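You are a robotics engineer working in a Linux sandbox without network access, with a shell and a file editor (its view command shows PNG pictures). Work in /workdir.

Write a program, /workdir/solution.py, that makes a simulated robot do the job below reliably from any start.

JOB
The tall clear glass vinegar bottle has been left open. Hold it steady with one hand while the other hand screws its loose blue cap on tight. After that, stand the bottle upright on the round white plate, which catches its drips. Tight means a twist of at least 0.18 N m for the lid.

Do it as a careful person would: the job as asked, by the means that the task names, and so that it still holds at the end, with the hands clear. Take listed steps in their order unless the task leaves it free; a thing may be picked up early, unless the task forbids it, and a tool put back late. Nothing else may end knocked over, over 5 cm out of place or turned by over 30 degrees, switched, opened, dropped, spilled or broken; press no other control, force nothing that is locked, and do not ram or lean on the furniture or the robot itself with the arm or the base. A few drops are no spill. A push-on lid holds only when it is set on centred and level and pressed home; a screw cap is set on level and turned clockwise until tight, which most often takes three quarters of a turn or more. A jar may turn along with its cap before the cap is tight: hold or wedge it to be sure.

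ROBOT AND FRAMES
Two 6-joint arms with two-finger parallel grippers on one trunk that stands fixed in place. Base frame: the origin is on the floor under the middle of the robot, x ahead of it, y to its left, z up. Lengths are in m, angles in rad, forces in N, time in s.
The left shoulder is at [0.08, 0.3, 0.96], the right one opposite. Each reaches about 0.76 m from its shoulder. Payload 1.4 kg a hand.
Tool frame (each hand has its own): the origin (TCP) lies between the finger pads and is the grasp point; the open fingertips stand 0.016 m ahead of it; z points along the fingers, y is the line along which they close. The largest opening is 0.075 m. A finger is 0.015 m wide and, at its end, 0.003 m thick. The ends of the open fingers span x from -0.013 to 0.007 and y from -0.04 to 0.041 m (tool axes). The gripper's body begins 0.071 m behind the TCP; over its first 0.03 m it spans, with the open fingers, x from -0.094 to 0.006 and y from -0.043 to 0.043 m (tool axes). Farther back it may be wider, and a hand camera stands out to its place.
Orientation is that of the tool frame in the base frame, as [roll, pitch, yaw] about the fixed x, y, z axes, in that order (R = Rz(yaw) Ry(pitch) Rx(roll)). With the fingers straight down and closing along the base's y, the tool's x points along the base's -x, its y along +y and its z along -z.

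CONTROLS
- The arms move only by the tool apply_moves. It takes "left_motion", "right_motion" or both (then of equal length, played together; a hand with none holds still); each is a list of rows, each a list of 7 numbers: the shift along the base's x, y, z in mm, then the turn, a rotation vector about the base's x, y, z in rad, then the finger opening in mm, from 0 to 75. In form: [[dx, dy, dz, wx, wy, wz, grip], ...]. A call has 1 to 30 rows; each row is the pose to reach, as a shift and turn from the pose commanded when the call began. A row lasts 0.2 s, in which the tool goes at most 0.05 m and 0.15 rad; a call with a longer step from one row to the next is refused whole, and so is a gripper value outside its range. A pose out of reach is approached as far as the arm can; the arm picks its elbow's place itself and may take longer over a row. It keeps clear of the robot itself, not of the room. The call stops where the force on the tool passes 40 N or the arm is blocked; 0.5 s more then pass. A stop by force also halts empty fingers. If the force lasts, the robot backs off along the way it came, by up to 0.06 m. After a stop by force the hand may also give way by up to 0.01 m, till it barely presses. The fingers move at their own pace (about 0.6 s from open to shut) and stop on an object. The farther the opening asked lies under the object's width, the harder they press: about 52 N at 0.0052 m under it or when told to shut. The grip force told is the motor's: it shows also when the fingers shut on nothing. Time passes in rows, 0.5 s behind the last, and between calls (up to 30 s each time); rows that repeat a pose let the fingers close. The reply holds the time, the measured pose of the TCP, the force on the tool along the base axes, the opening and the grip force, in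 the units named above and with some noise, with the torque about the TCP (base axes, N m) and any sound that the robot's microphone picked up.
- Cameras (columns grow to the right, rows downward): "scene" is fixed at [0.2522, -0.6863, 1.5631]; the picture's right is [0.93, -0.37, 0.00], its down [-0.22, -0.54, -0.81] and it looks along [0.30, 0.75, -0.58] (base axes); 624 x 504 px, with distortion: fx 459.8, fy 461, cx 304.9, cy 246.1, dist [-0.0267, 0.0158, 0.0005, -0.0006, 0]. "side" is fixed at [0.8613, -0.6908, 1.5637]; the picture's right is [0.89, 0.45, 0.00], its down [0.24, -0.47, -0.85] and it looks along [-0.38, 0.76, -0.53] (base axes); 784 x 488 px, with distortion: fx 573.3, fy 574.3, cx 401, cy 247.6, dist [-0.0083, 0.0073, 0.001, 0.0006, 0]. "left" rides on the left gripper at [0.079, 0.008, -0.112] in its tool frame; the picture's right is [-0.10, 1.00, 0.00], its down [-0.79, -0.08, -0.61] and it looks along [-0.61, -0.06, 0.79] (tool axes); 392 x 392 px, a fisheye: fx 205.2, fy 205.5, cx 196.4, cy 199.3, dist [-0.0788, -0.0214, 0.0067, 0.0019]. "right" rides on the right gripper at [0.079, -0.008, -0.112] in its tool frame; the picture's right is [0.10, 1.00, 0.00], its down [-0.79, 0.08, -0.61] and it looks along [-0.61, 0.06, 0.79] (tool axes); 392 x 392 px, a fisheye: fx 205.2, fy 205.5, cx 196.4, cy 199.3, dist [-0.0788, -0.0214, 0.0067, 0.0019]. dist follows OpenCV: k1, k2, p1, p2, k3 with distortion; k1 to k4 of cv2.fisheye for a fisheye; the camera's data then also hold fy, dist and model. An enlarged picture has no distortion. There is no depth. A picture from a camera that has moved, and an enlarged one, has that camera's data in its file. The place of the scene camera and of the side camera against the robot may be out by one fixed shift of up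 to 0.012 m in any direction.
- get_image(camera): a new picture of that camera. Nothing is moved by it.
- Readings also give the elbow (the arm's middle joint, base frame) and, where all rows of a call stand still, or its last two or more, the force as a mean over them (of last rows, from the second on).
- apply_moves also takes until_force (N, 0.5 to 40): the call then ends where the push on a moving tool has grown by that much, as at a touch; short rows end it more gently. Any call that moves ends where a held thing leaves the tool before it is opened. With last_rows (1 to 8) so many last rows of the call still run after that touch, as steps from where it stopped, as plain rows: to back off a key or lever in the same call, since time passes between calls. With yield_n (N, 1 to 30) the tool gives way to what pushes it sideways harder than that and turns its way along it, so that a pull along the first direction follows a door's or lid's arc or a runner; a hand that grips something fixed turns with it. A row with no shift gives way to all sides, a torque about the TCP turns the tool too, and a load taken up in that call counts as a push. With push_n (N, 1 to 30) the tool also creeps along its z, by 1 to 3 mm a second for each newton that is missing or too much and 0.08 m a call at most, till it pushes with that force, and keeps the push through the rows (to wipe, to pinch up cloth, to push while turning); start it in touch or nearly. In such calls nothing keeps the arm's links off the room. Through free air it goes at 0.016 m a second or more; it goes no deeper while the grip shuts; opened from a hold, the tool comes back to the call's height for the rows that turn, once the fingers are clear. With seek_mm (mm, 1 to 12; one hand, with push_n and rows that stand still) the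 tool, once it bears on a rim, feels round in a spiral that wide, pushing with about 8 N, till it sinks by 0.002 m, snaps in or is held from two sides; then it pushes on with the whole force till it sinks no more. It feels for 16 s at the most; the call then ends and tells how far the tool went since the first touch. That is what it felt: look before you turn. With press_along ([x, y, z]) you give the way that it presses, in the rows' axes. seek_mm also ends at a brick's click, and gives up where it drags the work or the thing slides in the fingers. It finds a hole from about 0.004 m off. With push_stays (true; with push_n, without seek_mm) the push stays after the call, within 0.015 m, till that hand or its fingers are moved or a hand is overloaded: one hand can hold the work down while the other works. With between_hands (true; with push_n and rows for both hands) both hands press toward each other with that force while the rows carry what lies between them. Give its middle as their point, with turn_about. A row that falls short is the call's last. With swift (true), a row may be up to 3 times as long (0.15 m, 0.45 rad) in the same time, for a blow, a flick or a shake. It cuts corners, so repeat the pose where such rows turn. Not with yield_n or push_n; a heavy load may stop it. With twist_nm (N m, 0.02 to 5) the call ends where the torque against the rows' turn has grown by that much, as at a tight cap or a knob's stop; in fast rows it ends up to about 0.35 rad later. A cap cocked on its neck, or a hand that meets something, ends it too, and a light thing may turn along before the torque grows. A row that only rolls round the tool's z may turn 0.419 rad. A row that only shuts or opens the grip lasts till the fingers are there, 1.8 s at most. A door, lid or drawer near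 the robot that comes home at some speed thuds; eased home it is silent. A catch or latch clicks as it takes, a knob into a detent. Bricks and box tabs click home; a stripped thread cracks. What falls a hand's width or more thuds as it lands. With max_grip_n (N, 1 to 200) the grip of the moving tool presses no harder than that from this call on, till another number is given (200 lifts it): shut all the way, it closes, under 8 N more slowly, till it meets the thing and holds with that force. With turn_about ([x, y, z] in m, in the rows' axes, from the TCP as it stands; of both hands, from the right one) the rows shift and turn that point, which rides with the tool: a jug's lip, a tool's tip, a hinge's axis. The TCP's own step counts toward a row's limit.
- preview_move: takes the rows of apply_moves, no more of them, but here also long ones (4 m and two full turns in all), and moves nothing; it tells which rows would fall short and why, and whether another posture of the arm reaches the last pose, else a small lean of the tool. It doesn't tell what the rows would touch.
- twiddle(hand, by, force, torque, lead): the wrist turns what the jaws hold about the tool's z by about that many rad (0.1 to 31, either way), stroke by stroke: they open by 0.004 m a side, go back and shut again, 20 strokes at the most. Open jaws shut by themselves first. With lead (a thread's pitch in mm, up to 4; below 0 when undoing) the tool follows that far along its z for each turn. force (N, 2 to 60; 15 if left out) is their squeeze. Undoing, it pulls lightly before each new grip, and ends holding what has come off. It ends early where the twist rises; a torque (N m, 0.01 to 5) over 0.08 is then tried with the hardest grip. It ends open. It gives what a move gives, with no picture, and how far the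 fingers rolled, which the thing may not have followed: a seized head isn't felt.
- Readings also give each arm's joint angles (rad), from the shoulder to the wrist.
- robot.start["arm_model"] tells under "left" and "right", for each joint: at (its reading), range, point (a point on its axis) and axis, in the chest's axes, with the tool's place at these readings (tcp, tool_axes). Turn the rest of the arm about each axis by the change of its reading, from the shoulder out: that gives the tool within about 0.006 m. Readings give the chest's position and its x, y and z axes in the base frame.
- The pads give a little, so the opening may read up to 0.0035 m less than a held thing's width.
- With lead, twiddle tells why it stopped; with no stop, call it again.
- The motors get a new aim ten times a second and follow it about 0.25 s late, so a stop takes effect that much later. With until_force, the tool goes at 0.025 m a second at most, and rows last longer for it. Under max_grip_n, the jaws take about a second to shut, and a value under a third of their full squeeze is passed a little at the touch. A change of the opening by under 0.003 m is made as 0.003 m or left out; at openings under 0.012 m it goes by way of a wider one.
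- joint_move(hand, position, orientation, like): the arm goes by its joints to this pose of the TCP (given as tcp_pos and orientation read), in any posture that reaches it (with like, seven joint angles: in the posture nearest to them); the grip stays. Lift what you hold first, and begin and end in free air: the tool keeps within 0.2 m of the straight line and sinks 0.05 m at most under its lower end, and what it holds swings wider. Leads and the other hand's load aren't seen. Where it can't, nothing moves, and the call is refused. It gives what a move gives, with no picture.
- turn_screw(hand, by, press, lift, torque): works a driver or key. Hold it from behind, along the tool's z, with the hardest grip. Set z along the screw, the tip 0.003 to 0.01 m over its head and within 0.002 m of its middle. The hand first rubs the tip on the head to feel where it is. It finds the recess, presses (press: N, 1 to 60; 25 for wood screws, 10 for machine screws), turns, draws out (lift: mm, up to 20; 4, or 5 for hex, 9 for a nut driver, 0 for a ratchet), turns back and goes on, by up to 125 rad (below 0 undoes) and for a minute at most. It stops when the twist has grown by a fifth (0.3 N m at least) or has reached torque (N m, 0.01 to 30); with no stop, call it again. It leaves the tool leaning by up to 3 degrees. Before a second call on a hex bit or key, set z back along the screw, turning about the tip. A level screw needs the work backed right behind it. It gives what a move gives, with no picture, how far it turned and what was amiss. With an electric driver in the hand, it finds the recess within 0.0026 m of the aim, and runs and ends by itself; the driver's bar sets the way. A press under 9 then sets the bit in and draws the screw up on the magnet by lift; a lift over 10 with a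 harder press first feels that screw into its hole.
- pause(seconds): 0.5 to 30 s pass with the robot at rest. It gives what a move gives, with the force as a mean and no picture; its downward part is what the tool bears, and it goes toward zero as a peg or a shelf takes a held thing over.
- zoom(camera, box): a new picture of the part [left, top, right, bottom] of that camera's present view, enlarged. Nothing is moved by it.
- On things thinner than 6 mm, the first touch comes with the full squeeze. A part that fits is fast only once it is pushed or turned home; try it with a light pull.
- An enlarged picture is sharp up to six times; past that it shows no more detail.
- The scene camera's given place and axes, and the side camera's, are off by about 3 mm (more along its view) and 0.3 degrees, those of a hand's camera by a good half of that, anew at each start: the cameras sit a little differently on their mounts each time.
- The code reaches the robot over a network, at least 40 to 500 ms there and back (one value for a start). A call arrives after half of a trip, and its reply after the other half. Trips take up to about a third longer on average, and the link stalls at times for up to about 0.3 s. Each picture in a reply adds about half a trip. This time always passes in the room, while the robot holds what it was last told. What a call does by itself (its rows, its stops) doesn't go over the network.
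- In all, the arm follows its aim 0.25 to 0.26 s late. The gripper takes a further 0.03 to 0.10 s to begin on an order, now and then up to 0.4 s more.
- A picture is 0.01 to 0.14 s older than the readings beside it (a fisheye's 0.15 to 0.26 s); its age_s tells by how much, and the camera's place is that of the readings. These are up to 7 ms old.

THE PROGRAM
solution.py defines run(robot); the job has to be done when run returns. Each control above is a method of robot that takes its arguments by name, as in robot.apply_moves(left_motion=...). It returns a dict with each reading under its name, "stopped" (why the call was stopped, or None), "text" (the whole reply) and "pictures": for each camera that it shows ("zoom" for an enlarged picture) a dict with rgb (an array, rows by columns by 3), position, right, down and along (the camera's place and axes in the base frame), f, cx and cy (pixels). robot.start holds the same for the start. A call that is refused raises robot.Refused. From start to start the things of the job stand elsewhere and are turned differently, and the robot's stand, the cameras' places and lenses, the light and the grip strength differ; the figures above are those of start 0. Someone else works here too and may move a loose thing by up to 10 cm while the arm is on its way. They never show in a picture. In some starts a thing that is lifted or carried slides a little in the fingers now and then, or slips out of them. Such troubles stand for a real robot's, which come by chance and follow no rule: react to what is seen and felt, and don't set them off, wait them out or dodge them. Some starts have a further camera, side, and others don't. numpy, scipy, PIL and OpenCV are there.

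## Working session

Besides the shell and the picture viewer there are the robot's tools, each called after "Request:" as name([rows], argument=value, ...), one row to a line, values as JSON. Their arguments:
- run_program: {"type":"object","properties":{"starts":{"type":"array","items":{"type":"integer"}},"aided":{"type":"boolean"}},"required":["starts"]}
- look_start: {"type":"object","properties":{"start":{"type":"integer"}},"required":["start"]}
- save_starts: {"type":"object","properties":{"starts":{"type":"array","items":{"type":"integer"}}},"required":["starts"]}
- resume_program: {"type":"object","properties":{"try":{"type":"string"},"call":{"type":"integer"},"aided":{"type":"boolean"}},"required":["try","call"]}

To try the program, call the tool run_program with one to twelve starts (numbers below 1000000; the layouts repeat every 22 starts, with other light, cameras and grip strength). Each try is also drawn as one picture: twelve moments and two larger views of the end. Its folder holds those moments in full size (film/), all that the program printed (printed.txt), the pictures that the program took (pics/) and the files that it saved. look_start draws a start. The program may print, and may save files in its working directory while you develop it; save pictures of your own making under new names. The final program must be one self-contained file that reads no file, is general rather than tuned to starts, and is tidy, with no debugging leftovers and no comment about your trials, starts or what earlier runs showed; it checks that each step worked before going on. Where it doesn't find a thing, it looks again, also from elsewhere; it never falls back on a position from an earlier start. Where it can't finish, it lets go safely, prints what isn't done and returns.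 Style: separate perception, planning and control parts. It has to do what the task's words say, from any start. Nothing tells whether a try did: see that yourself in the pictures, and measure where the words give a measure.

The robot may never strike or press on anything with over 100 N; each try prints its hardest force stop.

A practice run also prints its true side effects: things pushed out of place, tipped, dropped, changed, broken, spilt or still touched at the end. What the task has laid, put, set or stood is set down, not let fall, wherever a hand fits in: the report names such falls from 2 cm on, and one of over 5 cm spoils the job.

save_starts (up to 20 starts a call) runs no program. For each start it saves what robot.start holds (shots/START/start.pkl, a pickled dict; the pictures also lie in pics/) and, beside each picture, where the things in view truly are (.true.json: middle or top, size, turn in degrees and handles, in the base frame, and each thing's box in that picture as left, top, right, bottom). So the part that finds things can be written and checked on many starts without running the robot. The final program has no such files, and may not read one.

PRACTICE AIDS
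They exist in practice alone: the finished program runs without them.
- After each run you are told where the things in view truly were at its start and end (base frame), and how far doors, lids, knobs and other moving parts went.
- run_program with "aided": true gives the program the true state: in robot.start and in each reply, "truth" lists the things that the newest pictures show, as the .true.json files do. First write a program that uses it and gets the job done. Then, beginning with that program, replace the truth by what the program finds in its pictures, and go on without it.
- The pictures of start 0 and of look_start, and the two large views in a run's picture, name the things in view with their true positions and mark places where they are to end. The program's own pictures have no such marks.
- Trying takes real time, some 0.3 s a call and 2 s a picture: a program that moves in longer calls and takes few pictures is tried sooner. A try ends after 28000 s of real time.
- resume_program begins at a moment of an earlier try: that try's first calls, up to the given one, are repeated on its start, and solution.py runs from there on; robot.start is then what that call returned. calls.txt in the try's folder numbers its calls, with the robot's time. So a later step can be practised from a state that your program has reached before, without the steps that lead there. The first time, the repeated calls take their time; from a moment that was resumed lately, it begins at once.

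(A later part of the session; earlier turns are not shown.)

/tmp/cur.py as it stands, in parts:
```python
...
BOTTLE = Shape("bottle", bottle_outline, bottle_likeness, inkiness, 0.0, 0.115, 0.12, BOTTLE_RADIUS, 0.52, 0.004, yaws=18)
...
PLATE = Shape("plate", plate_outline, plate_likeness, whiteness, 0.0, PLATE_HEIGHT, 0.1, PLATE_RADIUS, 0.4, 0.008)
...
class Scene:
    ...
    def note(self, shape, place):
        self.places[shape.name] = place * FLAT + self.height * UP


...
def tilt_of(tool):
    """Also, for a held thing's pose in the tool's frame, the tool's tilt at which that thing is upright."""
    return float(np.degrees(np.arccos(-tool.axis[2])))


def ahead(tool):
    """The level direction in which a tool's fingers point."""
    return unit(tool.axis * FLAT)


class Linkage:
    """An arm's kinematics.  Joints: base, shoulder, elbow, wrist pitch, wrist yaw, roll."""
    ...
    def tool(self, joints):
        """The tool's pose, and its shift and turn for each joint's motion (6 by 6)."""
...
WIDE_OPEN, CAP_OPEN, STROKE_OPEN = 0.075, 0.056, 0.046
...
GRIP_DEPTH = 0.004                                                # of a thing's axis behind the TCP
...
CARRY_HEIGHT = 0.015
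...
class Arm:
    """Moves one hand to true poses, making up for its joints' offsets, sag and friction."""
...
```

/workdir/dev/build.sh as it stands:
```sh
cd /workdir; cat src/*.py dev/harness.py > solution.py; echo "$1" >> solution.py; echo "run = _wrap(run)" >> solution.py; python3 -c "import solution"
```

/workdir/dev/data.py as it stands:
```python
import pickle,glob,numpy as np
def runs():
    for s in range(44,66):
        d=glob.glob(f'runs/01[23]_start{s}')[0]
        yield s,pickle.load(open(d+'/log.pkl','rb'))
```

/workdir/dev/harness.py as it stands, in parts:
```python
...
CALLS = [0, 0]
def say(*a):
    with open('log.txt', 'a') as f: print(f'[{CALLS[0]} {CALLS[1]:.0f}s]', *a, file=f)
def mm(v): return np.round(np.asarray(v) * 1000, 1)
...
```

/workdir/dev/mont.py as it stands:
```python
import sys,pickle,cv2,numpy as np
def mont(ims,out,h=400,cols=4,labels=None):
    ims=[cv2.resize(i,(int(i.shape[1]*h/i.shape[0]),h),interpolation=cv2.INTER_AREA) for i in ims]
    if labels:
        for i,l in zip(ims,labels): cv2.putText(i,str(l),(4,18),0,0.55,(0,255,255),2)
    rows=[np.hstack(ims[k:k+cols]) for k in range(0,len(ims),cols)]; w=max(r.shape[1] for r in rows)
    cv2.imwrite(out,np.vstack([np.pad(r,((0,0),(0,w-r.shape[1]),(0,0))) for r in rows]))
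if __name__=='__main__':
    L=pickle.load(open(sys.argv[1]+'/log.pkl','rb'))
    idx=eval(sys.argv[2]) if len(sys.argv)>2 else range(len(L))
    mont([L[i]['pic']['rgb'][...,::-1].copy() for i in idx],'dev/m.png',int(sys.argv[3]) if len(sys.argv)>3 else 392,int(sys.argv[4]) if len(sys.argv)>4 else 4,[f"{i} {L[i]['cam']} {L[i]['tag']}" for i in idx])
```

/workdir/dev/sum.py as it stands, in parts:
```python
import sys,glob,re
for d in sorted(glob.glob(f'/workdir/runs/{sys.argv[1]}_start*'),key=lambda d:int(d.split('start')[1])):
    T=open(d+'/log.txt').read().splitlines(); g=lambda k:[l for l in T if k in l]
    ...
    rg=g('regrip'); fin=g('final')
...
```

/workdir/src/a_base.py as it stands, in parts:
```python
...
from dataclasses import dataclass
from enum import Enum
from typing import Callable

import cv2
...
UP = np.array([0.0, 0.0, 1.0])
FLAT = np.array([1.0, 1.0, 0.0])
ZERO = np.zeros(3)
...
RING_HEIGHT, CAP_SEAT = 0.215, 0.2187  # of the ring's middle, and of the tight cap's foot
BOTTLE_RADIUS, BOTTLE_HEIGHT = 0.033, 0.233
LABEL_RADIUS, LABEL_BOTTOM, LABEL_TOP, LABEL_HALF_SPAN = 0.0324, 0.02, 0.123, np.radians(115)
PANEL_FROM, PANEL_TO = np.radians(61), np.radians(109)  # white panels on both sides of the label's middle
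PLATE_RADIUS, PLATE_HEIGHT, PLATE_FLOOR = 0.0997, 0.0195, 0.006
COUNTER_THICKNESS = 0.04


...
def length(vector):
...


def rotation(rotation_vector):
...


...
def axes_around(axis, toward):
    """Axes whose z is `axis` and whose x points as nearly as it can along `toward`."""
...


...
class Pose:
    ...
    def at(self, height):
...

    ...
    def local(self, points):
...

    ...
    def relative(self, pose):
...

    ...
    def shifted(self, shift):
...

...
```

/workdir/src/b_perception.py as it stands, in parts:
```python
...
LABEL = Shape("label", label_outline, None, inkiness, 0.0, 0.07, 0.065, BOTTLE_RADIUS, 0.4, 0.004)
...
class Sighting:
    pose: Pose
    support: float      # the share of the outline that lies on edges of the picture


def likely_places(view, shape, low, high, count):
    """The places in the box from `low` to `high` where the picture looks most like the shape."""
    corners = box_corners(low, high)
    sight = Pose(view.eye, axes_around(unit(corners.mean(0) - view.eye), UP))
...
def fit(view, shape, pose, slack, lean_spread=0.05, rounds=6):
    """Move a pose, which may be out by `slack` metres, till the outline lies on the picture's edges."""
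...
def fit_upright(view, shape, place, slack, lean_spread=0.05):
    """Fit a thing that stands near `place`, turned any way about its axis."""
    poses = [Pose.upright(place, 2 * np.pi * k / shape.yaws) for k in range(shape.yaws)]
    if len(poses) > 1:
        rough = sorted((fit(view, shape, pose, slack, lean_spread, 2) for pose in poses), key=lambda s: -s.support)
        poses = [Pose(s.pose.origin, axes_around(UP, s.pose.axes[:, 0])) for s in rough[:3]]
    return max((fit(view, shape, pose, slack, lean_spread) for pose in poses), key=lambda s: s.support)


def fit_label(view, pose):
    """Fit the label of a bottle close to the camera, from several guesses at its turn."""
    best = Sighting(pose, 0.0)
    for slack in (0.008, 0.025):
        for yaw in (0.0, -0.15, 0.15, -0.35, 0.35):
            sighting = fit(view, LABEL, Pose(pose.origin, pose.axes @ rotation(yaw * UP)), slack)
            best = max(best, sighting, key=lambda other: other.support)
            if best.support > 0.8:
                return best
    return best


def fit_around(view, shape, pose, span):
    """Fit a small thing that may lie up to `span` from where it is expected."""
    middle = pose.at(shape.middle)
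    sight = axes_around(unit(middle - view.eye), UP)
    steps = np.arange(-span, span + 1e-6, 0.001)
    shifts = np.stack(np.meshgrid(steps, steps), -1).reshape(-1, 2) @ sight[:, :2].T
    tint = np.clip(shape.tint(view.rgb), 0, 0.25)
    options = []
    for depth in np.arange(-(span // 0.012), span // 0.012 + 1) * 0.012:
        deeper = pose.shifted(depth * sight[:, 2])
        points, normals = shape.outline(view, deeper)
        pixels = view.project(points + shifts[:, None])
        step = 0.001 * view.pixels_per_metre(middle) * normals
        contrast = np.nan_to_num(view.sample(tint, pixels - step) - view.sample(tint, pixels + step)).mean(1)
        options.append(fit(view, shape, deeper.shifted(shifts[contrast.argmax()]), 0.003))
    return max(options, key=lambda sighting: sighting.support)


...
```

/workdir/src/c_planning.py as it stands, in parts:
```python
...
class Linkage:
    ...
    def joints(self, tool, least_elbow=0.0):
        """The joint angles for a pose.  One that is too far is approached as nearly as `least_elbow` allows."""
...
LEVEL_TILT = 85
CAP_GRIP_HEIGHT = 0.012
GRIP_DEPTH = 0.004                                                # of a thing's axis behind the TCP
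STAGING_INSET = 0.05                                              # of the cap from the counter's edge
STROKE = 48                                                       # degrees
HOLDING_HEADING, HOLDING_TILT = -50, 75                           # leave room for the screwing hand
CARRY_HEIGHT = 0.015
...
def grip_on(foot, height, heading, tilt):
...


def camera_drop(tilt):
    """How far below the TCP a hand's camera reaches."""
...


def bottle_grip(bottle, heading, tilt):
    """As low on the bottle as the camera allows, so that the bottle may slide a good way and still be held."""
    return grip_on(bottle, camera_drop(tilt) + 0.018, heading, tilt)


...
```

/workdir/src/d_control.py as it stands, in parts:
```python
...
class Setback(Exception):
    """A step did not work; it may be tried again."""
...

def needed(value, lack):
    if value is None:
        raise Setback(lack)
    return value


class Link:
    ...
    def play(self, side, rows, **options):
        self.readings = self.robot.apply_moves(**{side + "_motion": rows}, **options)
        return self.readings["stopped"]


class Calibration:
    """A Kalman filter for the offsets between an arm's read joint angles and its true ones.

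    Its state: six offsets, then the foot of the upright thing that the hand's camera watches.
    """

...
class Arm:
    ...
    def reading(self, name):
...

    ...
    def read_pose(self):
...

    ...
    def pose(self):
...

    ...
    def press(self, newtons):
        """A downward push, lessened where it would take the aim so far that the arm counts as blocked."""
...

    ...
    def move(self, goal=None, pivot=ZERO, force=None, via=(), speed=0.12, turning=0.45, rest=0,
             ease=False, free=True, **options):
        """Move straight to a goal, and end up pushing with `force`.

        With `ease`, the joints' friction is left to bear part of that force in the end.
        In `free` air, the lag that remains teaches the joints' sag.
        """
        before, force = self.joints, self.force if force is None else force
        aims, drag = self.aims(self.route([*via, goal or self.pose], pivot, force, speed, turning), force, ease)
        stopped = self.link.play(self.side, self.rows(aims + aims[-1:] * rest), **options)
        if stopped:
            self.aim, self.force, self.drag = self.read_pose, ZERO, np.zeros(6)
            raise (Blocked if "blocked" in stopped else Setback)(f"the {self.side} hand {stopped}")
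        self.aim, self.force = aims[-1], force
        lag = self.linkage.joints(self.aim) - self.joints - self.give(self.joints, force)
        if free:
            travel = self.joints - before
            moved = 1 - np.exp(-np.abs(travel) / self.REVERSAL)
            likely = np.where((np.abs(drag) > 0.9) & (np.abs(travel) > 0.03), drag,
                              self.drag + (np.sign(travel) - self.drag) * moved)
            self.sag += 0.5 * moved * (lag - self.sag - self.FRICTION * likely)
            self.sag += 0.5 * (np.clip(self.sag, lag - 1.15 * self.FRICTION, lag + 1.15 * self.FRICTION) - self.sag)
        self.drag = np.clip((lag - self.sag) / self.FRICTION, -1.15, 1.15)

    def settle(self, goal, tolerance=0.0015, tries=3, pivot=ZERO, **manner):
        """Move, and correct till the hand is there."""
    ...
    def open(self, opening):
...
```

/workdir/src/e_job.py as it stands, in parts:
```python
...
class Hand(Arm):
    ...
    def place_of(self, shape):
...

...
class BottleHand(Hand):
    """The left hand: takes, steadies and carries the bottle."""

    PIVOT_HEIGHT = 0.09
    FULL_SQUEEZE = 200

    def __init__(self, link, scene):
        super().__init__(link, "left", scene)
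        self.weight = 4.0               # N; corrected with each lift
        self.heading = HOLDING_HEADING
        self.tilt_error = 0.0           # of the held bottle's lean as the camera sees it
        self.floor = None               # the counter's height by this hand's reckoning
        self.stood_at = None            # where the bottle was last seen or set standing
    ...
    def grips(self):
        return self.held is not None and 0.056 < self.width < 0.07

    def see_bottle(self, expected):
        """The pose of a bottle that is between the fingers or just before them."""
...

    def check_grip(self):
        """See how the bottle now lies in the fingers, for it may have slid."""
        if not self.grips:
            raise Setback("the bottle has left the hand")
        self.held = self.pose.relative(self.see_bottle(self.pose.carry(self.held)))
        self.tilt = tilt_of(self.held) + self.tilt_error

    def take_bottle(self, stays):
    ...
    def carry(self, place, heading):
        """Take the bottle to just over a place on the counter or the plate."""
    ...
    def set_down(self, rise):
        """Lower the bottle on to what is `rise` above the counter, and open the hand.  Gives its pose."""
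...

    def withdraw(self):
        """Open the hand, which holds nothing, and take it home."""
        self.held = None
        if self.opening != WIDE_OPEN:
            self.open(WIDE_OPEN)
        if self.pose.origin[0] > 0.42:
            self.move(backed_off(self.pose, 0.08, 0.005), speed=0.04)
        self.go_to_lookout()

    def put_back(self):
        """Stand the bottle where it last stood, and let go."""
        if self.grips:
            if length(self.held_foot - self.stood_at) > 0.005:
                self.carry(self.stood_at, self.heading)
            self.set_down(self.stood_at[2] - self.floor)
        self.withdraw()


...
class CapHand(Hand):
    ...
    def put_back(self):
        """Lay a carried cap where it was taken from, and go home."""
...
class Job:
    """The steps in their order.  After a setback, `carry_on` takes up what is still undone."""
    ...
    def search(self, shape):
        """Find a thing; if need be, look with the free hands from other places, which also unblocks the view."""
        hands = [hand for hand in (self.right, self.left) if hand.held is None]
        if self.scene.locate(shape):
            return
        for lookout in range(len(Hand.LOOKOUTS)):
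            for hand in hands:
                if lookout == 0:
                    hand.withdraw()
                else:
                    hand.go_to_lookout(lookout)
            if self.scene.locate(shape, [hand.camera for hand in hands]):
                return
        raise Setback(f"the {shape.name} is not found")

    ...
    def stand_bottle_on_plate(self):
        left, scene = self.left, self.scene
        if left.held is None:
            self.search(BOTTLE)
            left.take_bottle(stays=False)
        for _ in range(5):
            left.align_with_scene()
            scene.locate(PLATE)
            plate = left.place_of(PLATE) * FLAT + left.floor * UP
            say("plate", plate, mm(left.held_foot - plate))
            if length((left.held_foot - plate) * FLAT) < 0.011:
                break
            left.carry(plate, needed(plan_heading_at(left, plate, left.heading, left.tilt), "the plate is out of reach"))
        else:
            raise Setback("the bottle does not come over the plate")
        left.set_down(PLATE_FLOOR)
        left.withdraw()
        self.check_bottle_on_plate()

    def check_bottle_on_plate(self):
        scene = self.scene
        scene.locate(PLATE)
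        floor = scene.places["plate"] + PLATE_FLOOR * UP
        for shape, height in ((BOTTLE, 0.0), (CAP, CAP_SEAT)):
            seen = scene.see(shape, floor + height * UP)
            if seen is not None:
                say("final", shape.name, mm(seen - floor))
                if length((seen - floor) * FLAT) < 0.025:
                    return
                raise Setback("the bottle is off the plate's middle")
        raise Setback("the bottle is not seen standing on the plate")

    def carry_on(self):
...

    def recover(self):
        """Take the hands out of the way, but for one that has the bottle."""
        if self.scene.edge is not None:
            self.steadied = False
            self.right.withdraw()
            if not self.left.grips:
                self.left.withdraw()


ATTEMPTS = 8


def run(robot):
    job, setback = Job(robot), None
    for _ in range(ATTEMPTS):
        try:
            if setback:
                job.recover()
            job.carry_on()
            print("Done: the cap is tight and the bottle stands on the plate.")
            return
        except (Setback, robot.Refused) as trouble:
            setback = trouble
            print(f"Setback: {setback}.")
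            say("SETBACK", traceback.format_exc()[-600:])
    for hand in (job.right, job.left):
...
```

```bash
cd /workdir; python3 - <<'EOF'
import re
def sub(path, old, new, count=1):
    s=open(path).read(); assert s.count(old)>=1, (path, old); open(path,'w').write(s.replace(old,new) if count==0 else s.replace(old,new,count))
P='src/c_planning.py'
sub(P,"CAP_GRIP_HEIGHT = 0.012\n","BOTTLE_GRIP_HEIGHT, CAP_GRIP_HEIGHT = 0.115, 0.012\n")
sub(P,"HOLDING_HEADING, HOLDING_TILT = -50, 75 ","HOLDING_HEADING, HOLDING_TILT = -50, 84 ")
sub(P,'''    """As low on the bottle as the camera allows, so that the bottle may slide a good way and still be held."""
    return grip_on(bottle, camera_drop(tilt) + 0.018, heading, tilt)''','''    return grip_on(bottle, BOTTLE_GRIP_HEIGHT, heading, tilt)''')
B='src/b_perception.py'
sub(B,'''    poses = [Pose.upright(place, 2 * np.pi * k / shape.yaws) for k in range(shape.yaws)]
    if len(poses) > 1:
        rough = sorted((fit(view, shape, pose, slack, lean_spread, 2) for pose in poses), key=lambda s: -s.support)
        poses = [Pose(s.pose.origin, axes_around(UP, s.pose.axes[:, 0])) for s in rough[:3]]
    return max((fit(view, shape, pose, slack, lean_spread) for pose in poses), key=lambda s: s.support)
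''','''    def ranked(poses, rounds):
        upright = [Pose(pose.origin, axes_around(UP, pose.axes[:, 0])) for pose in poses]
        return sorted((fit(view, shape, pose, slack, lean_spread, rounds) for pose in upright), key=support_of)

    poses = [Pose.upright(place, 2 * np.pi * k / shape.yaws) for k in range(shape.yaws)]
    if len(poses) > 1:
        poses = [sighting.pose for sighting in ranked(poses, 2)[-3:]]
    best = ranked(poses, 6)[-1]
    return max(best, *ranked([best.pose], 6), key=support_of)
''')
sub(B,'''    support: float      # the share of the outline that lies on edges of the picture

''','''    support: float      # the share of the outline that lies on edges of the picture


support_of = attrgetter("support")

''')
s=open(B).read()
a=s.index("def fit_label"); b=s.index("def fit_around")
s=s[:a]+'''def fit_label(view, pose):
    """Fit the label of a bottle close to the camera, from several guesses at its turn and at how far it has slid."""
    best = Sighting(pose, 0.0)
    for slack, slide in ((0.008, 0.0), (0.008, 0.015), (0.02, 0.0)):
        for yaw in (0.0, -0.15, 0.15, -0.35, 0.35):
            sighting = fit(view, LABEL, Pose(pose.at(-slide), pose.axes @ rotation(yaw * UP)), slack)
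            if length((sighting.pose.at(LABEL_TOP) - pose.at(LABEL_TOP)) * FLAT) < 0.02:
                best = max(best, sighting, key=support_of)
            if best.support > 0.8:
                return best
        if best.support > 0.65:
            break
    return best


'''+s[b:]
s=s.replace("return max(options, key=lambda sighting: sighting.support)","return max(options, key=support_of)")
open(B,'w').write(s)
sub('src/a_base.py',"from enum import Enum\n","from enum import Enum\nfrom operator import attrgetter\n")
sub('src/e_job.py',"    PIVOT_HEIGHT = 0.09\n","    PIVOT_HEIGHT = BOTTLE_GRIP_HEIGHT\n")
D='src/d_control.py'
sub(D,'''        self.drag = np.clip((lag - self.sag) / self.FRICTION, -1.15, 1.15)
''','''        self.drag = np.clip((lag - self.sag) / self.FRICTION, -1.15, 1.15)
        note_lag(self)
''')
open('dev/harness.py','a').write('''def note_lag(arm):
    with open('lags.txt', 'a') as f: print(CALLS[0], int(arm.side == 'left'), *arm.linkage.joints(arm.aim), *arm.joints, *arm.sag, *arm.reading('ft_force'), *arm.reading('moment'), file=f)
''')
EOF
sh dev/build.sh; python3 -c "
import pickle; s=pickle.load(open('shots/0/start.pkl','rb')); print(s.keys())"; tail -5 runs/023_start89/calls.txt | cut -c1-400
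```

```text
dict_keys(['stopped', 'text', 'clock', 'left_tcp_pos', 'left_orientation', 'left_ft_force', 'left_moment', 'left_gripper_width', 'left_gripper_force', 'left_joint angles', 'left_elbow', 'right_tcp_pos', 'right_orientation', 'right_ft_force', 'right_moment', 'right_gripper_width', 'right_gripper_force', 'right_joint angles', 'right_elbow', 'chest position', 'chest axes', 'pictures', 'arm_model'])
195 220.9 s get_image
196 223.7 s apply_moves
197 226.9 s apply_moves
198 226.9 s zoom
199 227.1 s zoom
```

Request:
run_program(starts=[92,93], aided=true)

```text
start 92: the program ran to its end; ended at 226 s after 161 calls; force stops 0; side effects: none; picture: runs/026_start92/film.png
truly, at the start (base frame, m): vinegar bottle middle [0.613, -0.085, 1.026], turned 76.0 degrees; side plate middle [0.631, 0.21, 0.92], turned 40.0 degrees; lid middle [0.64, -0.23, 0.919], turned -90.0 degrees; sink plug middle [0.84, -0.25, 0.924], turned -90.0 degrees
truly, at the end (base frame, m): vinegar bottle middle [0.629, 0.204, 1.033], turned 82.0 degrees; side plate middle [0.631, 0.21, 0.92], turned 40.0 degrees; lid middle [0.629, 0.204, 1.144], turned 70.0 degrees
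truly, parts that move: right hot plate heat dial turns from 210 (shut) to 0 (open) degrees: 210 at the start, 210 to 210 on the way, 210 at the end; left hot plate heat dial turns from 210 (shut) to 0 (open) degrees: 210 at the start, 210 to 210 on the way, 210 at the end
Done: the cap is tight and the bottle stands on the plate.

start 93: the program ran to its end; ended at 239 s after 179 calls; force stops 0; side effects: none; picture: runs/026_start93/film.png
truly, at the start (base frame, m): vinegar bottle middle [0.655, -0.065, 1.026], turned -96.0 degrees; side plate middle [0.637, 0.167, 0.92], turned -167.0 degrees; lid middle [0.64, -0.18, 0.919], turned -90.0 degrees
truly, at the end (base frame, m): vinegar bottle middle [0.633, 0.162, 1.033], turned -99.0 degrees; side plate middle [0.637, 0.167, 0.92], turned -167.0 degrees; lid middle [0.633, 0.162, 1.144], turned 66.0 degrees
truly, parts that move: right hot plate heat dial turns from 210 (shut) to 0 (open) degrees: 210 at the start, 210 to 210 on the way, 210 at the end; left hot plate heat dial turns from 210 (shut) to 0 (open) degrees: 210 at the start, 210 to 210 on the way, 210 at the end
Done: the cap is tight and the bottle stands on the plate.
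```

```bash
cd /workdir; cat > dev/r6.py <<'EOF'
from load import *
for d in sorted(glob.glob('runs/026*')):
    A=np.loadtxt(d+'/lags.txt')
    for side in (1,0):
        R=A[A[:,1]==side]; lk=Linkage(np.array([0.06,0.3 if side else -0.3,0.96]))
        X=[];Y=[];E=[]
        for r in R:
            aim,q,sag,w=r[2:8],r[8:14],r[14:20],r[20:26]
            J=lk.tool(q)[1]; tau=-J.T@w
            X.append(tau); Y.append(aim-q-sag)
            E.append(lk.tool(q+sag+tau/Arm.STIFFNESS)[0].origin-lk.tool(aim)[0].origin)
        X,Y,E=map(np.array,(X,Y,E))
        print(d,side,len(R))
        for j in range(6):
            p=np.polyfit(X[:,j],Y[:,j],1); print('  j',j,'K',round(1/p[0],1),'off',round(p[1]*1e3,1),'res mrad',round(1e3*np.std(Y[:,j]-np.polyval(p,X[:,j])),1))
        print('  aim err mm mean',(1e3*E.mean(0)).round(1),'sd',(1e3*E.std(0)).round(1),'max',(1e3*abs(E).max(0)).round(1))
EOF
python3 dev/r6.py; python3 dev/sum.py 026
```

```text
runs/026_start92 1 19
  j 0 K 555.2 off -0.1 res mrad 3.2
  j 1 K 85.6 off -1.3 res mrad 9.9
  j 2 K 121.6 off -5.8 res mrad 6.8
  j 3 K 33.0 off -11.1 res mrad 27.3
  j 4 K 630.7 off -2.2 res mrad 5.2
  j 5 K 87.3 off 0.2 res mrad 5.2
  aim err mm mean [-2.2  0.7 -1.9] sd [ 9.5  6.7 17.7] max [26.  20.  32.1]
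runs/026_start92 0 83
  j 0 K 419.1 off 0.5 res mrad 2.8
  j 1 K 290.3 off -0.1 res mrad 9.0
  j 2 K 180.5 off 3.0 res mrad 6.8
  j 3 K 142.9 off 7.4 res mrad 14.6
  j 4 K -110.4 off -8.0 res mrad 11.2
  j 5 K 49.3 off -1.8 res mrad 6.8
  aim err mm mean [-5.   3.8 -7.5] sd [15.3  8.7 21.1] max [45.5 24.3 44. ]
runs/026_start93 1 25
  j 0 K 535.0 off 0.2 res mrad 2.9
  j 1 K 76.8 off 2.6 res mrad 9.1
  j 2 K 123.4 off 1.9 res mrad 6.8
  j 3 K 109.5 off -25.3 res mrad 44.5
  j 4 K 131.3 off -2.2 res mrad 5.3
  j 5 K -138.1 off -0.6 res mrad 2.9
  aim err mm mean [1.4 0.1 3.9] sd [ 9.6  5.  19.1] max [25.5 12.8 37.9]
runs/026_start93 0 86
  j 0 K 461.3 off -0.0 res mrad 2.6
  j 1 K 185.8 off -0.0 res mrad 9.8
  j 2 K 177.7 off 3.5 res mrad 6.8
  j 3 K 259.6 off 7.1 res mrad 14.3
  j 4 K -105.7 off -10.7 res mrad 14.5
  j 5 K 34.0 off 0.4 res mrad 5.4
  aim err mm mean [-4.8  3.3 -5.1] sd [14.6  7.5 22.6] max [37.5 20.9 48.9]
026_start92 strokes 6 ('37', ['0.34', '0.32', '0.56']) free 0.11 rise 0.0004 rim 0 aims 3 tilt (83.7, 84.6) sank 0 moved 0 setb 0 none 1  bottle [-1.9 -8.7  0. ]
026_start93 strokes 6 ('40', ['0.3', '0.29', '0.64']) free 0.11 rise 0.0005 rim 0 aims 4 tilt (84.3, 84.6) sank 0 moved 0 setb 0 none 2  bottle [-5.5 -7.   0. ]
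```

```bash
cd /workdir; python3 - <<'EOF'
def sub(path, old, new):
    s=open(path).read(); assert s.count(old)==1, (path, s.count(old), old); open(path,'w').write(s.replace(old,new))
D='src/d_control.py'
sub(D,"        note_lag(self)\n","")
sub(D,'''        return self.readings["stopped"]
''','''        return self.readings["stopped"]

    def stay(self, side):
        """Command an arm to be where it is read to be."""
        now = self.readings
        self.readings = self.robot.joint_move(hand=side, position=now[side + "_tcp_pos"],
                                              orientation=now[side + "_orientation"], like=now[side + "_joint angles"])
''')
sub(D,'''            self.aim, self.force, self.drag = self.read_pose, ZERO, np.zeros(6)
            raise''','''            # The arm sinks or springs on after a stop, so that its aim is no longer known.
            self.aim, self.force, self.drag = self.read_pose, ZERO, np.zeros(6)
            self.link.stay(self.side)
            say("stayed", mm(self.read_pose.origin - self.aim.origin), self.link.readings["text"][:300])
            raise''')
E='src/e_job.py'
sub(E,'''        if not self.grips:
            raise Setback("the bottle has left the hand")
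        self.held = self.pose.relative(self.see_bottle(self.pose.carry(self.held)))
        self.tilt = tilt_of(self.held) + self.tilt_error
''','''        gripped, last, self.held = self.grips, self.held, None
        if not gripped:
            raise Setback("the bottle has left the hand")
        held = self.pose.relative(self.see_bottle(self.pose.carry(last)))
        if held.local(ZERO)[2] > SHOULDER_HEIGHT:
            raise Setback("the bottle has slid down in the fingers")
        self.held, self.tilt = held, tilt_of(held) + self.tilt_error
''')
sub(E,"0.056 < self.width < 0.07","0.061 < self.width < 0.07")
sub('src/a_base.py',"BOTTLE_RADIUS, BOTTLE_HEIGHT = 0.033, 0.233\n","BOTTLE_RADIUS, SHOULDER_HEIGHT, BOTTLE_HEIGHT = 0.033, 0.128, 0.233\n")
sub('src/a_base.py',"PLATE_RADIUS, PLATE_HEIGHT, PLATE_FLOOR = 0.0997, 0.0195, 0.006\n","PLATE_RADIUS, PLATE_HEIGHT, PLATE_FLOOR = 0.0997, 0.0195, 0.006\nPLATE_PLAY = 0.025  # how far from the plate's middle the bottle still stands flat\n")
sub(E,'''    def withdraw(self):
        """Open the hand, which holds nothing, and take it home."""
        self.held = None
        if self.opening != WIDE_OPEN:
            self.open(WIDE_OPEN)
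        if self.pose.origin[0] > 0.42:
''','''    def let_go(self):
        """Open the hand on a bottle whose place in it is not known, once that stands on something flat.

        From the plate's slope it is first taken to the middle, even if the fingers have only its neck.
        """
        if self.width > 0.02:
            start = self.pose
            shift = (self.place_of(PLATE) - start.origin + GRIP_DEPTH * ahead(start)) * FLAT
            say("let go", self.width, mm(shift))
            if PLATE_PLAY < length(shift) < PLATE_RADIUS + BOTTLE_RADIUS:
                self.move(start.shifted(shift + CARRY_HEIGHT * UP), force=self.weight * UP,
                          via=[start.shifted(CARRY_HEIGHT * UP)], speed=0.05, free=False)
                self.move(start.shifted(shift - PLATE_HEIGHT * UP), force=ZERO, speed=0.025, free=False)
            self.move(force=self.press(1.0), free=False, rest=2)
            self.scene.note(BOTTLE, self.pose.origin - self.bias)
        self.open(WIDE_OPEN)

    def withdraw(self):
        """Free the hand and take it home."""
        self.held = None
        if self.opening != WIDE_OPEN:
            self.let_go()
        if self.pose.origin[0] > 0.42:
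''')
sub(E,'''        """Stand the bottle where it last stood, and let go."""
        if self.grips:
            if length(self.held_foot - self.stood_at) > 0.005:
                self.carry(self.stood_at, self.heading)
            self.set_down(self.stood_at[2] - self.floor)
        self.withdraw()
''','''        """Stand the bottle where it last stood, and go home."""
        try:
            if self.grips and length(self.held_foot - self.stood_at) > 0.005:
                self.carry(self.stood_at, self.heading)
                self.set_down(self.stood_at[2] - self.floor)
        finally:
            self.withdraw()
''')
sub(E,'''                if length((seen - floor) * FLAT) < 0.025:
                    return
                raise Setback("the bottle is off the plate's middle")
        raise Setback("the bottle is not seen standing on the plate")
''','''                return length((seen - floor) * FLAT) < PLATE_PLAY
        return False
''')
sub(E,'''    def check_bottle_on_plate(self):
        scene = self.scene
''','''    def bottle_is_on_plate(self):
        """Whether the bottle, or else the cap on top of it, is seen upright over the plate's middle."""
        scene = self.scene
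''')
sub(E,'''        left.withdraw()
        self.check_bottle_on_plate()
''','''        left.withdraw()
        if not self.bottle_is_on_plate():
            raise Setback("the bottle is not seen standing in the plate's middle")
''')
sub(E,'''        if left.held is None:
            self.search(BOTTLE)
            left.take_bottle(stays=False)
''','''        if left.held is None:
            if self.bottle_is_on_plate():
                return
            self.search(BOTTLE)
            left.take_bottle(stays=False)
''')
sub(E,'''    def recover(self):
        """Take the hands out of the way, but for one that has the bottle."""
        if self.scene.edge is not None:
            self.steadied = False
            self.right.withdraw()
            if not self.left.grips:
                self.left.withdraw()


ATTEMPTS = 8


def run(robot):
    job, setback = Job(robot), None
    for _ in range(ATTEMPTS):
        try:
            if setback:
                job.recover()
            job.carry_on()
            print("Done: the cap is tight and the bottle stands on the plate.")
            return
        except (Setback, robot.Refused) as trouble:
            setback = trouble
            print(f"Setback: {setback}.")
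''','''    def recover(self, afresh):
        """Take the hands out of the way.  One that has the bottle keeps it, unless the job begins `afresh`."""
        if self.scene.edge is not None:
            self.steadied = False
            self.right.withdraw()
            if afresh or not self.left.grips:
                self.left.put_back()


ATTEMPTS, SEARCHES = 20, 3


def run(robot):
    job, setbacks = Job(robot), []
    while len(setbacks) < ATTEMPTS and sum(isinstance(setback, NotFound) for setback in setbacks) < SEARCHES:
        try:
            if setbacks:
                job.recover(afresh=len(setbacks) > 1 and setbacks[-1].args == setbacks[-2].args)
            job.carry_on()
            print("Done: the cap is tight and the bottle stands on the plate.")
            return
        except (Setback, robot.Refused) as setback:
            setbacks.append(setback)
            print(f"Setback: {setback}.")
''')
sub(E,'''        raise Setback(f"the {shape.name} is not found")''','''        raise NotFound(f"the {shape.name} is not found")''')
sub(D,'''def needed(value, lack):''','''class NotFound(Setback):
    """No camera shows a thing, from any lookout."""


def needed(value, lack):''')
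EOF
sh dev/build.sh
```

```text
(no output)
```

Request:
run_program(starts=[89,88,77], aided=true)

```text
start 89: the program ran to its end; ended at 232 s after 208 calls; force stops 0; side effects: none; picture: runs/027_start89/film.png
truly, at the start (base frame, m): vinegar bottle middle [0.685, -0.051, 1.026], turned 15.0 degrees; side plate middle [0.689, 0.167, 0.92], turned 27.0 degrees; lid middle [0.69, -0.18, 0.919], turned -90.0 degrees
truly, at the end (base frame, m): vinegar bottle middle [0.694, 0.167, 1.033], turned 7.0 degrees; side plate middle [0.689, 0.167, 0.92], turned 27.0 degrees; lid middle [0.694, 0.167, 1.144], turned 60.0 degrees
truly, parts that move: right hot plate heat dial turns from 210 (shut) to 0 (open) degrees: 210 at the start, 210 to 210 on the way, 210 at the end; left hot plate heat dial turns from 210 (shut) to 0 (open) degrees: 210 at the start, 210 to 210 on the way, 210 at the end
Done: the cap is tight and the bottle stands on the plate.

start 88: the program ran to its end; ended at 996 s after 579 calls; force stops 0; side effects: none; picture: runs/027_start88/film.png
truly, at the start (base frame, m): vinegar bottle middle [0.607, -0.009, 1.026], turned -33.0 degrees; side plate middle [0.63, 0.262, 0.92], turned 33.0 degrees; lid middle [0.64, -0.18, 0.919], turned -90.0 degrees
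truly, at the end (base frame, m): vinegar bottle middle [0.604, -0.012, 1.026], turned -31.0 degrees; side plate middle [0.63, 0.262, 0.92], turned 33.0 degrees; lid middle [0.545, -0.287, 0.919], turned -102.0 degrees
truly, parts that move: right hot plate heat dial turns from 210 (shut) to 0 (open) degrees: 210 at the start, 210 to 210 on the way, 210 at the end; left hot plate heat dial turns from 210 (shut) to 0 (open) degrees: 210 at the start, 210 to 210 on the way, 210 at the end
Setback: the cap is not seen in the hand.
Setback: the cap is not seen in the hand.
Setback: the cap is not seen in the hand.
Setback: the cap is not seen in the hand.
Setback: the cap is not seen in the hand.
Setback: the cap is not seen in the hand.
Setback: the cap is not seen in the hand.
Setback: the cap is not seen in the hand.
Setback: the cap is not seen in the hand.
Setback: the cap is not seen in the hand.
Setback: the cap is not seen in the hand.
Setback: the cap is not seen in the hand.
Setback: the cap is not seen in the hand.
Setback: the cap is not seen in the hand.
Setback: the cap is not seen in the hand.
Setback: the cap is not seen in the hand.
Setback: the cap is not seen in the hand.
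Setback: the cap is not seen in the hand.
Setback: the cap is not seen in the hand.
Setback: the cap is not seen in the hand.
Not done: the cap is not on the bottle and the bottle is not known to stand on the plate.

start 77: the program ran to its end; ended at 332 s after 232 calls; force stops 0; side effects: none; picture: runs/027_start77/film.png
truly, at the start (base frame, m): vinegar bottle middle [0.655, -0.024, 1.026], turned -34.0 degrees; side plate middle [0.618, 0.216, 0.92], turned 166.0 degrees; lid middle [0.64, -0.18, 0.919], turned -90.0 degrees
truly, at the end (base frame, m): vinegar bottle middle [0.617, 0.213, 1.033], turned -30.0 degrees; side plate middle [0.618, 0.216, 0.92], turned 166.0 degrees; lid middle [0.617, 0.213, 1.144], turned 67.0 degrees
truly, parts that move: right hot plate heat dial turns from 210 (shut) to 0 (open) degrees: 210 at the start, 210 to 210 on the way, 210 at the end; left hot plate heat dial turns from 210 (shut) to 0 (open) degrees: 210 at the start, 210 to 210 on the way, 210 at the end
Setback: the left hand stopped in row 8 (left hand): the held thing left the tool; the commanded pose is now the measured one.
Setback: the cap is not seen in the hand.
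Done: the cap is tight and the bottle stands on the plate.
```

```bash
cd /workdir; grep -v "learn misfit" runs/027_start88/log.txt | grep -E "^\[" | cut -c1-200 | sed -n 20,75p; grep -E "stayed|in hand|pinch|let go" runs/027_start77/log.txt | cut -c1-400 | head -40;  grep -E -A3 "stayed" runs/027_start89/log.txt | cut -c1-300 | head -40
```

```text
[51 64s] bottle in hand [-0.2 -1.2 29.2] [-1.6  1.7] 0.89 foot [ 0.6007 -0.0092  0.9153] true [ 0.607 -0.009  0.91 ] 0
[53 66s] bottle in hand [ 1.8  0.3 -2.2] [-1.3  1.6] 0.88 foot [ 0.6014 -0.0096  0.9142] true [ 0.607 -0.009  0.91 ] 0
[55 70s] bottle in hand [ 2.  -0.5 -2.7] [-1.2  1.5] 0.9 foot [ 0.6012 -0.01    0.9146] true [ 0.607 -0.009  0.91 ] 0
[55 70s] clasp -50.0 84.0 0.0634 52.3 tilt 83.90256304678212 1.9007068219353442 bias [ 1.5 -0.3  0. ]
[58 74s] find right cap [ 0.5714 -0.2768  0.909 ] lean [1.8 0.1] q 0.84 off [ 1.1  3.1 -1.9] err [-1.6  3.2 -1. ]
[62 83s] pinch 0.0303 19.1
[64 85s] in hand [13.4  1.  -3.8] 85.5 [-0.5  0.3] 0.8 0.0303
[66 89s] ring 0.91
[68 93s] ring 0.79
[68 93s] in hand [13.2  0.8 -2.5] 85.3 [-0.6  0.4] 0.43 0.0303
[68 93s] SETBACK _on()
[71 100s] find scene plate NONE
[72 100s] find side plate NONE
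[77 100s] find scene plate NONE
[82 100s] find side plate NONE
[85 113s] ring 0.92
[87 115s] ring 0.82
[87 115s] in hand [ 18.3   0.4 -10.8] 86.8 [2.1 1.1] 0.42 0.0296
[87 115s] SETBACK _on()
[89 122s] let go 0.0634 [ 23.4 270.5  -0. ]
[94 133s] find scene bottle [ 0.6002 -0.011   0.913 ] lean [0.5 0.6] q 0.82 off [-1.8  1.   0.6] err [-6.8 -1.   3. ]
[95 133s] find scene plate [0.6228 0.2614 0.9125] lean [0.3 0.2] q 0.91 off [-0.  -0.1  0. ] err [-7.2 -0.6  2.5]
[97 138s] find left bottle [ 0.6021 -0.0109  0.9149] lean [ 0.3 -0.7] q 0.86 off [ 0.1 -0.2  0.4] err [-4.9 -0.9  4.9]
[99 140s] find left bottle [ 0.6023 -0.0111  0.9158] lean [ 0.1 -0. ] q 0.82 off [-0.2  0.6  0.7] err [-4.7 -1.1  5.8]
[101 143s] find left bottle [ 0.6018 -0.0107  0.9152] lean [ 0.2 -0.1] q 0.69 off [-0.6  0.7  0. ] err [-5.2 -0.7  5.2]
[104 147s] bottle in hand [-2.   0.8 29.7] [-1.6  1.6] 0.9 foot [ 0.602  -0.0082  0.9152] true [ 0.607 -0.01   0.91 ] 0
[106 149s] bottle in hand [-0.2 -2.9 -2.7] [-1.4  1.7] 0.87 foot [ 0.6013 -0.01    0.9149] true [ 0.607 -0.01   0.91 ] 0
[109 154s] bottle in hand [-1.9 -0.2 -3.4] [-1.6  1.8] 0.88 foot [ 0.6012 -0.0103  0.9155] true [ 0.607 -0.01   0.91 ] 0
[109 154s] clasp -50.0 84.0 0.0634 52.2 tilt 83.8928314192079 2.418492867944863 bias [ 1.9 -0.6  0. ]
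[112 160s] ring 0.98
[114 163s] ring 0.83
[114 163s] in hand [ 16.2   1.1 -12.4] 87.0 [1.2 1.8] 0.35 0.0292
[114 163s] SETBACK _on()
[116 170s] let go 0.0634 [ 23.9 270.1  -0. ]
[121 181s] find scene bottle [ 0.5995 -0.0106  0.9135] lean [0.4 0.5] q 0.82 off [-1.6  1.   1.1] err [-6.5 -1.6  3.5]
[122 181s] find scene plate [0.6229 0.2618 0.9122] lean [0.3 0.2] q 0.85 off [ 0.1  0.3 -0.3] err [-7.1 -0.2  2.2]
[124 185s] find left bottle [ 0.602  -0.0115  0.9159] lean [ 0.1 -0.3] q 0.86 off [ 0.2 -1.3  0.6] err [-4.  -2.5  5.9]
[126 188s] find left bottle [ 0.6017 -0.0101  0.916 ] lean [ 0.  -0.1] q 0.81 off [-0.5  1.1  0.6] err [-4.3 -1.1  6. ]
[128 191s] find left bottle [ 0.6013 -0.0104  0.9152] lean [0.1 0.1] q 0.68 off [-0.6  0.4 -0.3] err [-4.7 -1.4  5.2]
[130 193s] bottle in hand [-3.9  1.1 30.6] [-1.5  1.6] 0.88 foot [ 0.6004 -0.0094  0.9155] true [ 0.606 -0.009  0.91 ] 0
[133 198s] bottle in hand [-1.1  0.7 -4.9] [-1.5  1.8] 0.88 foot [ 0.6015 -0.0081  0.9147] true [ 0.606 -0.009  0.91 ] 0
[135 201s] bottle in hand [-1.6 -0.5 -5.1] [-1.8  2. ] 0.89 foot [ 0.6007 -0.0082  0.915 ] true [ 0.606 -0.009  0.91 ] 0
[135 201s] clasp -50.0 84.0 0.0636 52.4 tilt 83.31361647033418 2.5 bias [ 1.5 -0.6  0. ]
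[138 207s] ring 0.99
[140 210s] ring 0.79
[140 210s] in hand [ 15.1  -0.1 -10.2] 85.3 [ 3.  -0.8] 0.19 0.0287
[140 210s] SETBACK _on()
[142 217s] let go 0.0636 [ 22.9 270.5  -0. ]
[147 228s] find scene bottle [ 0.5995 -0.0099  0.9123] lean [0.5 0.6] q 0.82 off [-2.9  2.4 -0.2] err [-6.5 -0.9  2.3]
[148 228s] find scene plate [0.6229 0.2619 0.9121] lean [0.3 0.2] q 0.89 off [ 0.1  0.4 -0.3] err [-7.1 -0.1  2.1]
[150 232s] find left bottle [ 0.6014 -0.0113  0.9164] lean [ 0.2 -0.4] q 0.87 off [ 0.5 -0.6  0.8] err [-4.6 -2.3  6.4]
[152 235s] find left bottle [ 0.6013 -0.0102  0.9161] lean [ 0.1 -0.1] q 0.82 off [-0.1  1.4  0.4] err [-4.7 -1.2  6.1]
[154 237s] find left bottle [ 0.6014 -0.0104  0.9156] lean [-0.1  0.2] q 0.67 off [ 0.1  0.7 -0.2] err [-4.6 -1.4  5.6]
[157 241s] bottle in hand [-1.1 -1.  29.8] [-1.7  1.9] 0.89 foot [ 0.6003 -0.009   0.9154] true [ 0.606 -0.009  0.91 ] 0
[160 246s] bottle in hand [ 0.7 -0.2 -3.5] [-1.5  2. ] 0.88 foot [ 0.6006 -0.0093  0.9151] true [ 0.606 -0.009  0.91 ] 0
[162 249s] bottle in hand [ 1.  -0.4 -3.5] [-1.4  1.8] 0.86 foot [ 0.6007 -0.0095  0.9151] true [ 0.606 -0.009  0.91 ] 0
[31 33s] pinch 0.0307 19.0
[48 55s] bottle in hand [-3.2 -1.  31.7] [-1.6  1.5] 0.9 foot [ 0.6499 -0.0291  0.916 ] true [ 0.655 -0.024  0.91 ] 0
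[50 57s] bottle in hand [ 1.7  0.3 -3.9] [-1.5  1.3] 0.87 foot [ 0.6499 -0.0296  0.9155] true [ 0.655 -0.024  0.91 ] 0
[52 60s] bottle in hand [ 1.7 -1.6 -4.5] [-1.4  1.3] 0.88 foot [ 0.6492 -0.0305  0.9158] true [ 0.654 -0.025  0.91 ] 0
[53 60s] bottle in hand [ 1.7 -1.6 -4.5] [-1.4  1.3] 0.88 foot [ 0.6493 -0.0305  0.9158] true [ 0.654 -0.025  0.91 ] 0
[55 65s] stayed [-0.8 -1.8 -0.4] clock: 65.0
[58 72s] let go 0.0437 [-40.5 242.5  -0. ]
[75 96s] bottle in hand [-2.7 -1.2 31.1] [-1.7  1.8] 0.9 foot [ 0.6501 -0.0307  0.917 ] true [ 0.655 -0.025  0.91 ] 0
[77 99s] bottle in hand [ 3.  -0.2 -3.3] [-1.6  1.8] 0.9 foot [ 0.6501 -0.0313  0.9163] true [ 0.655 -0.025  0.91 ] 0
[79 102s] bottle in hand [ 2.1 -1.7 -3.3] [-1.5  1.7] 0.87 foot [ 0.6499 -0.0319  0.9165] true [ 0.655 -0.026  0.91 ] 0
[80 102s] bottle in hand [ 2.1 -1.7 -3.3] [-1.5  1.6] 0.86 foot [ 0.6499 -0.0319  0.9165] true [ 0.655 -0.026  0.91 ] 0
[82 106s] bottle in hand [ 2.1 -1.5 -3.8] [-1.2  1. ] 0.88 foot [ 0.65   -0.0312  0.9267] true [ 0.654 -0.027  0.917] 1
[84 109s] bottle in hand [ 1.9 -1.3 -3.7] [-1.1  1.1] 0.84 foot [ 0.6045 -0.0655  0.9266] true [ 0.609 -0.06   0.916] 1
[87 113s] bottle in hand [ 2.1 -1.3 -3.9] [-1.5  1.4] 0.84 foot [ 0.604  -0.0652  0.9169] true [ 0.609 -0.06   0.91 ] 0
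[89 115s] bottle in hand [ 2.2 -0.6 -4.2] [-1.4  1.7] 0.84 foot [ 0.6044 -0.0643  0.9168] true [ 0.609 -0.059  0.91 ] 0
[91 117s] bottle in hand [-0.6 -0.4 -4. ] [-1.4  1.9] 0.86 foot [ 0.6042 -0.0647  0.9169] true [ 0.609 -0.059  0.91 ] 0
[93 120s] bottle in hand [-0.5 -1.3 -4.1] [-1.7  1.8] 0.85 foot [ 0.6036 -0.0652  0.9171] true [ 0.609 -0.06   0.91 ] 0
[104 136s] pinch 0.0298 19.3
[106 139s] in hand [11.1 -0.9 -4.9] 85.1 [-0.1  0.4] 0.84 0.0298
[110 145s] in hand [11.5 -1.9 -6.4] 84.7 [-0.9  0.2] 0.4 0.0295
[118 160s] in hand [ 12.3  -1.8 -12.4] 84.1 [-1.4 -0.1] 0.51 0.0285
[121 164s] in hand [ 12.8  -1.5 -11.6] 82.5 [-1.3 -2.1] 0.86 0.0285
[124 167s] in hand [ 12.7  -1.6 -11.9] 82.4 [-1.1 -0.5] 0.87 0.0285
[127 171s] in hand [ 13.2  -1.8 -11.8] 83.0 [-1.4  0.2] 0.87 0.0285
[131 176s] in hand [ 12.5  -1.6 -12.2] 83.1 [-0.7  0. ] 0.91 0.0285
[134 179s] in hand [ 12.5  -1.6 -12.1] 83.1 [-2.6 -0.1] 0.87 0.0285
[138 184s] in hand [ 12.4  -1.3 -12.4] 83.2 [-0.2  0.1] 0.87 0.0285
[141 187s] in hand [ 12.4  -1.8 -12.4] 83.3 [-0.5  0.3] 0.86 0.0285
[144 191s] in hand [ 12.7  -1.5 -12.5] 82.9 [-0.3 -0.3] 0.79 0.0285
[156 211s] pinch 0.0296 29.3
[166 228s] pinch 0.0295 29.1
[176 245s] pinch 0.0296 29.7
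[186 262s] pinch 0.0296 29.6
[196 279s] pinch 0.0295 29.1
[217 306s] bottle in hand [-0.6 -1.5 -4.2] [-1.5  1.6] 0.89 foot [ 0.603  -0.065   0.9163] true [ 0.608 -0.059  0.91 ] 0
[219 310s] bottle in hand [-0.8 -1.  -4.3] [-2.   1.8] 0.87 foot [ 0.6044 -0.0642  0.9492] true [ 0.609 -0.06   0.94 ] 0
[221 317s] bottle in hand [ 4.4 -1.5 -3.4] [-3.2  2.4] 0.88 foot [0.613  0.2108 0.9463] true [0.617 0.213 0.939] 2
[226 322s] bottle in hand [ 5.  -1.4 -3.4] [-1.4  1.6] 0.89 foot [0.6137 0.2111 0.9204] true [0.617 0.214 0.916] 1
[228 325s] bottle in hand [ 4.3 -2.2 -2.6] [-1.7  0.8] 0.89 foot [0.6134 0.2096 0.9202] true [0.617 0.213 0.916] 0
[63 57s] stayed [ 0.2  0.2 -0.3] clock: 56.6
left_tcp_pos: [0.6186, -0.0883, 1.0628]
left_orientation: [2.23, 1.511, 1.314]
left_ft_force: [-0.4, 0.4, 1.1]
--
[193 212s] stayed [-0.2 -0.1 -1.2] clock: 212.1
left_tcp_pos: [0.6125, -0.0865, 1.0553]
left_orientation: [2.927, 1.457, 2.012]
left_ft_force: [-2.4, 2.3, -1.1]
```

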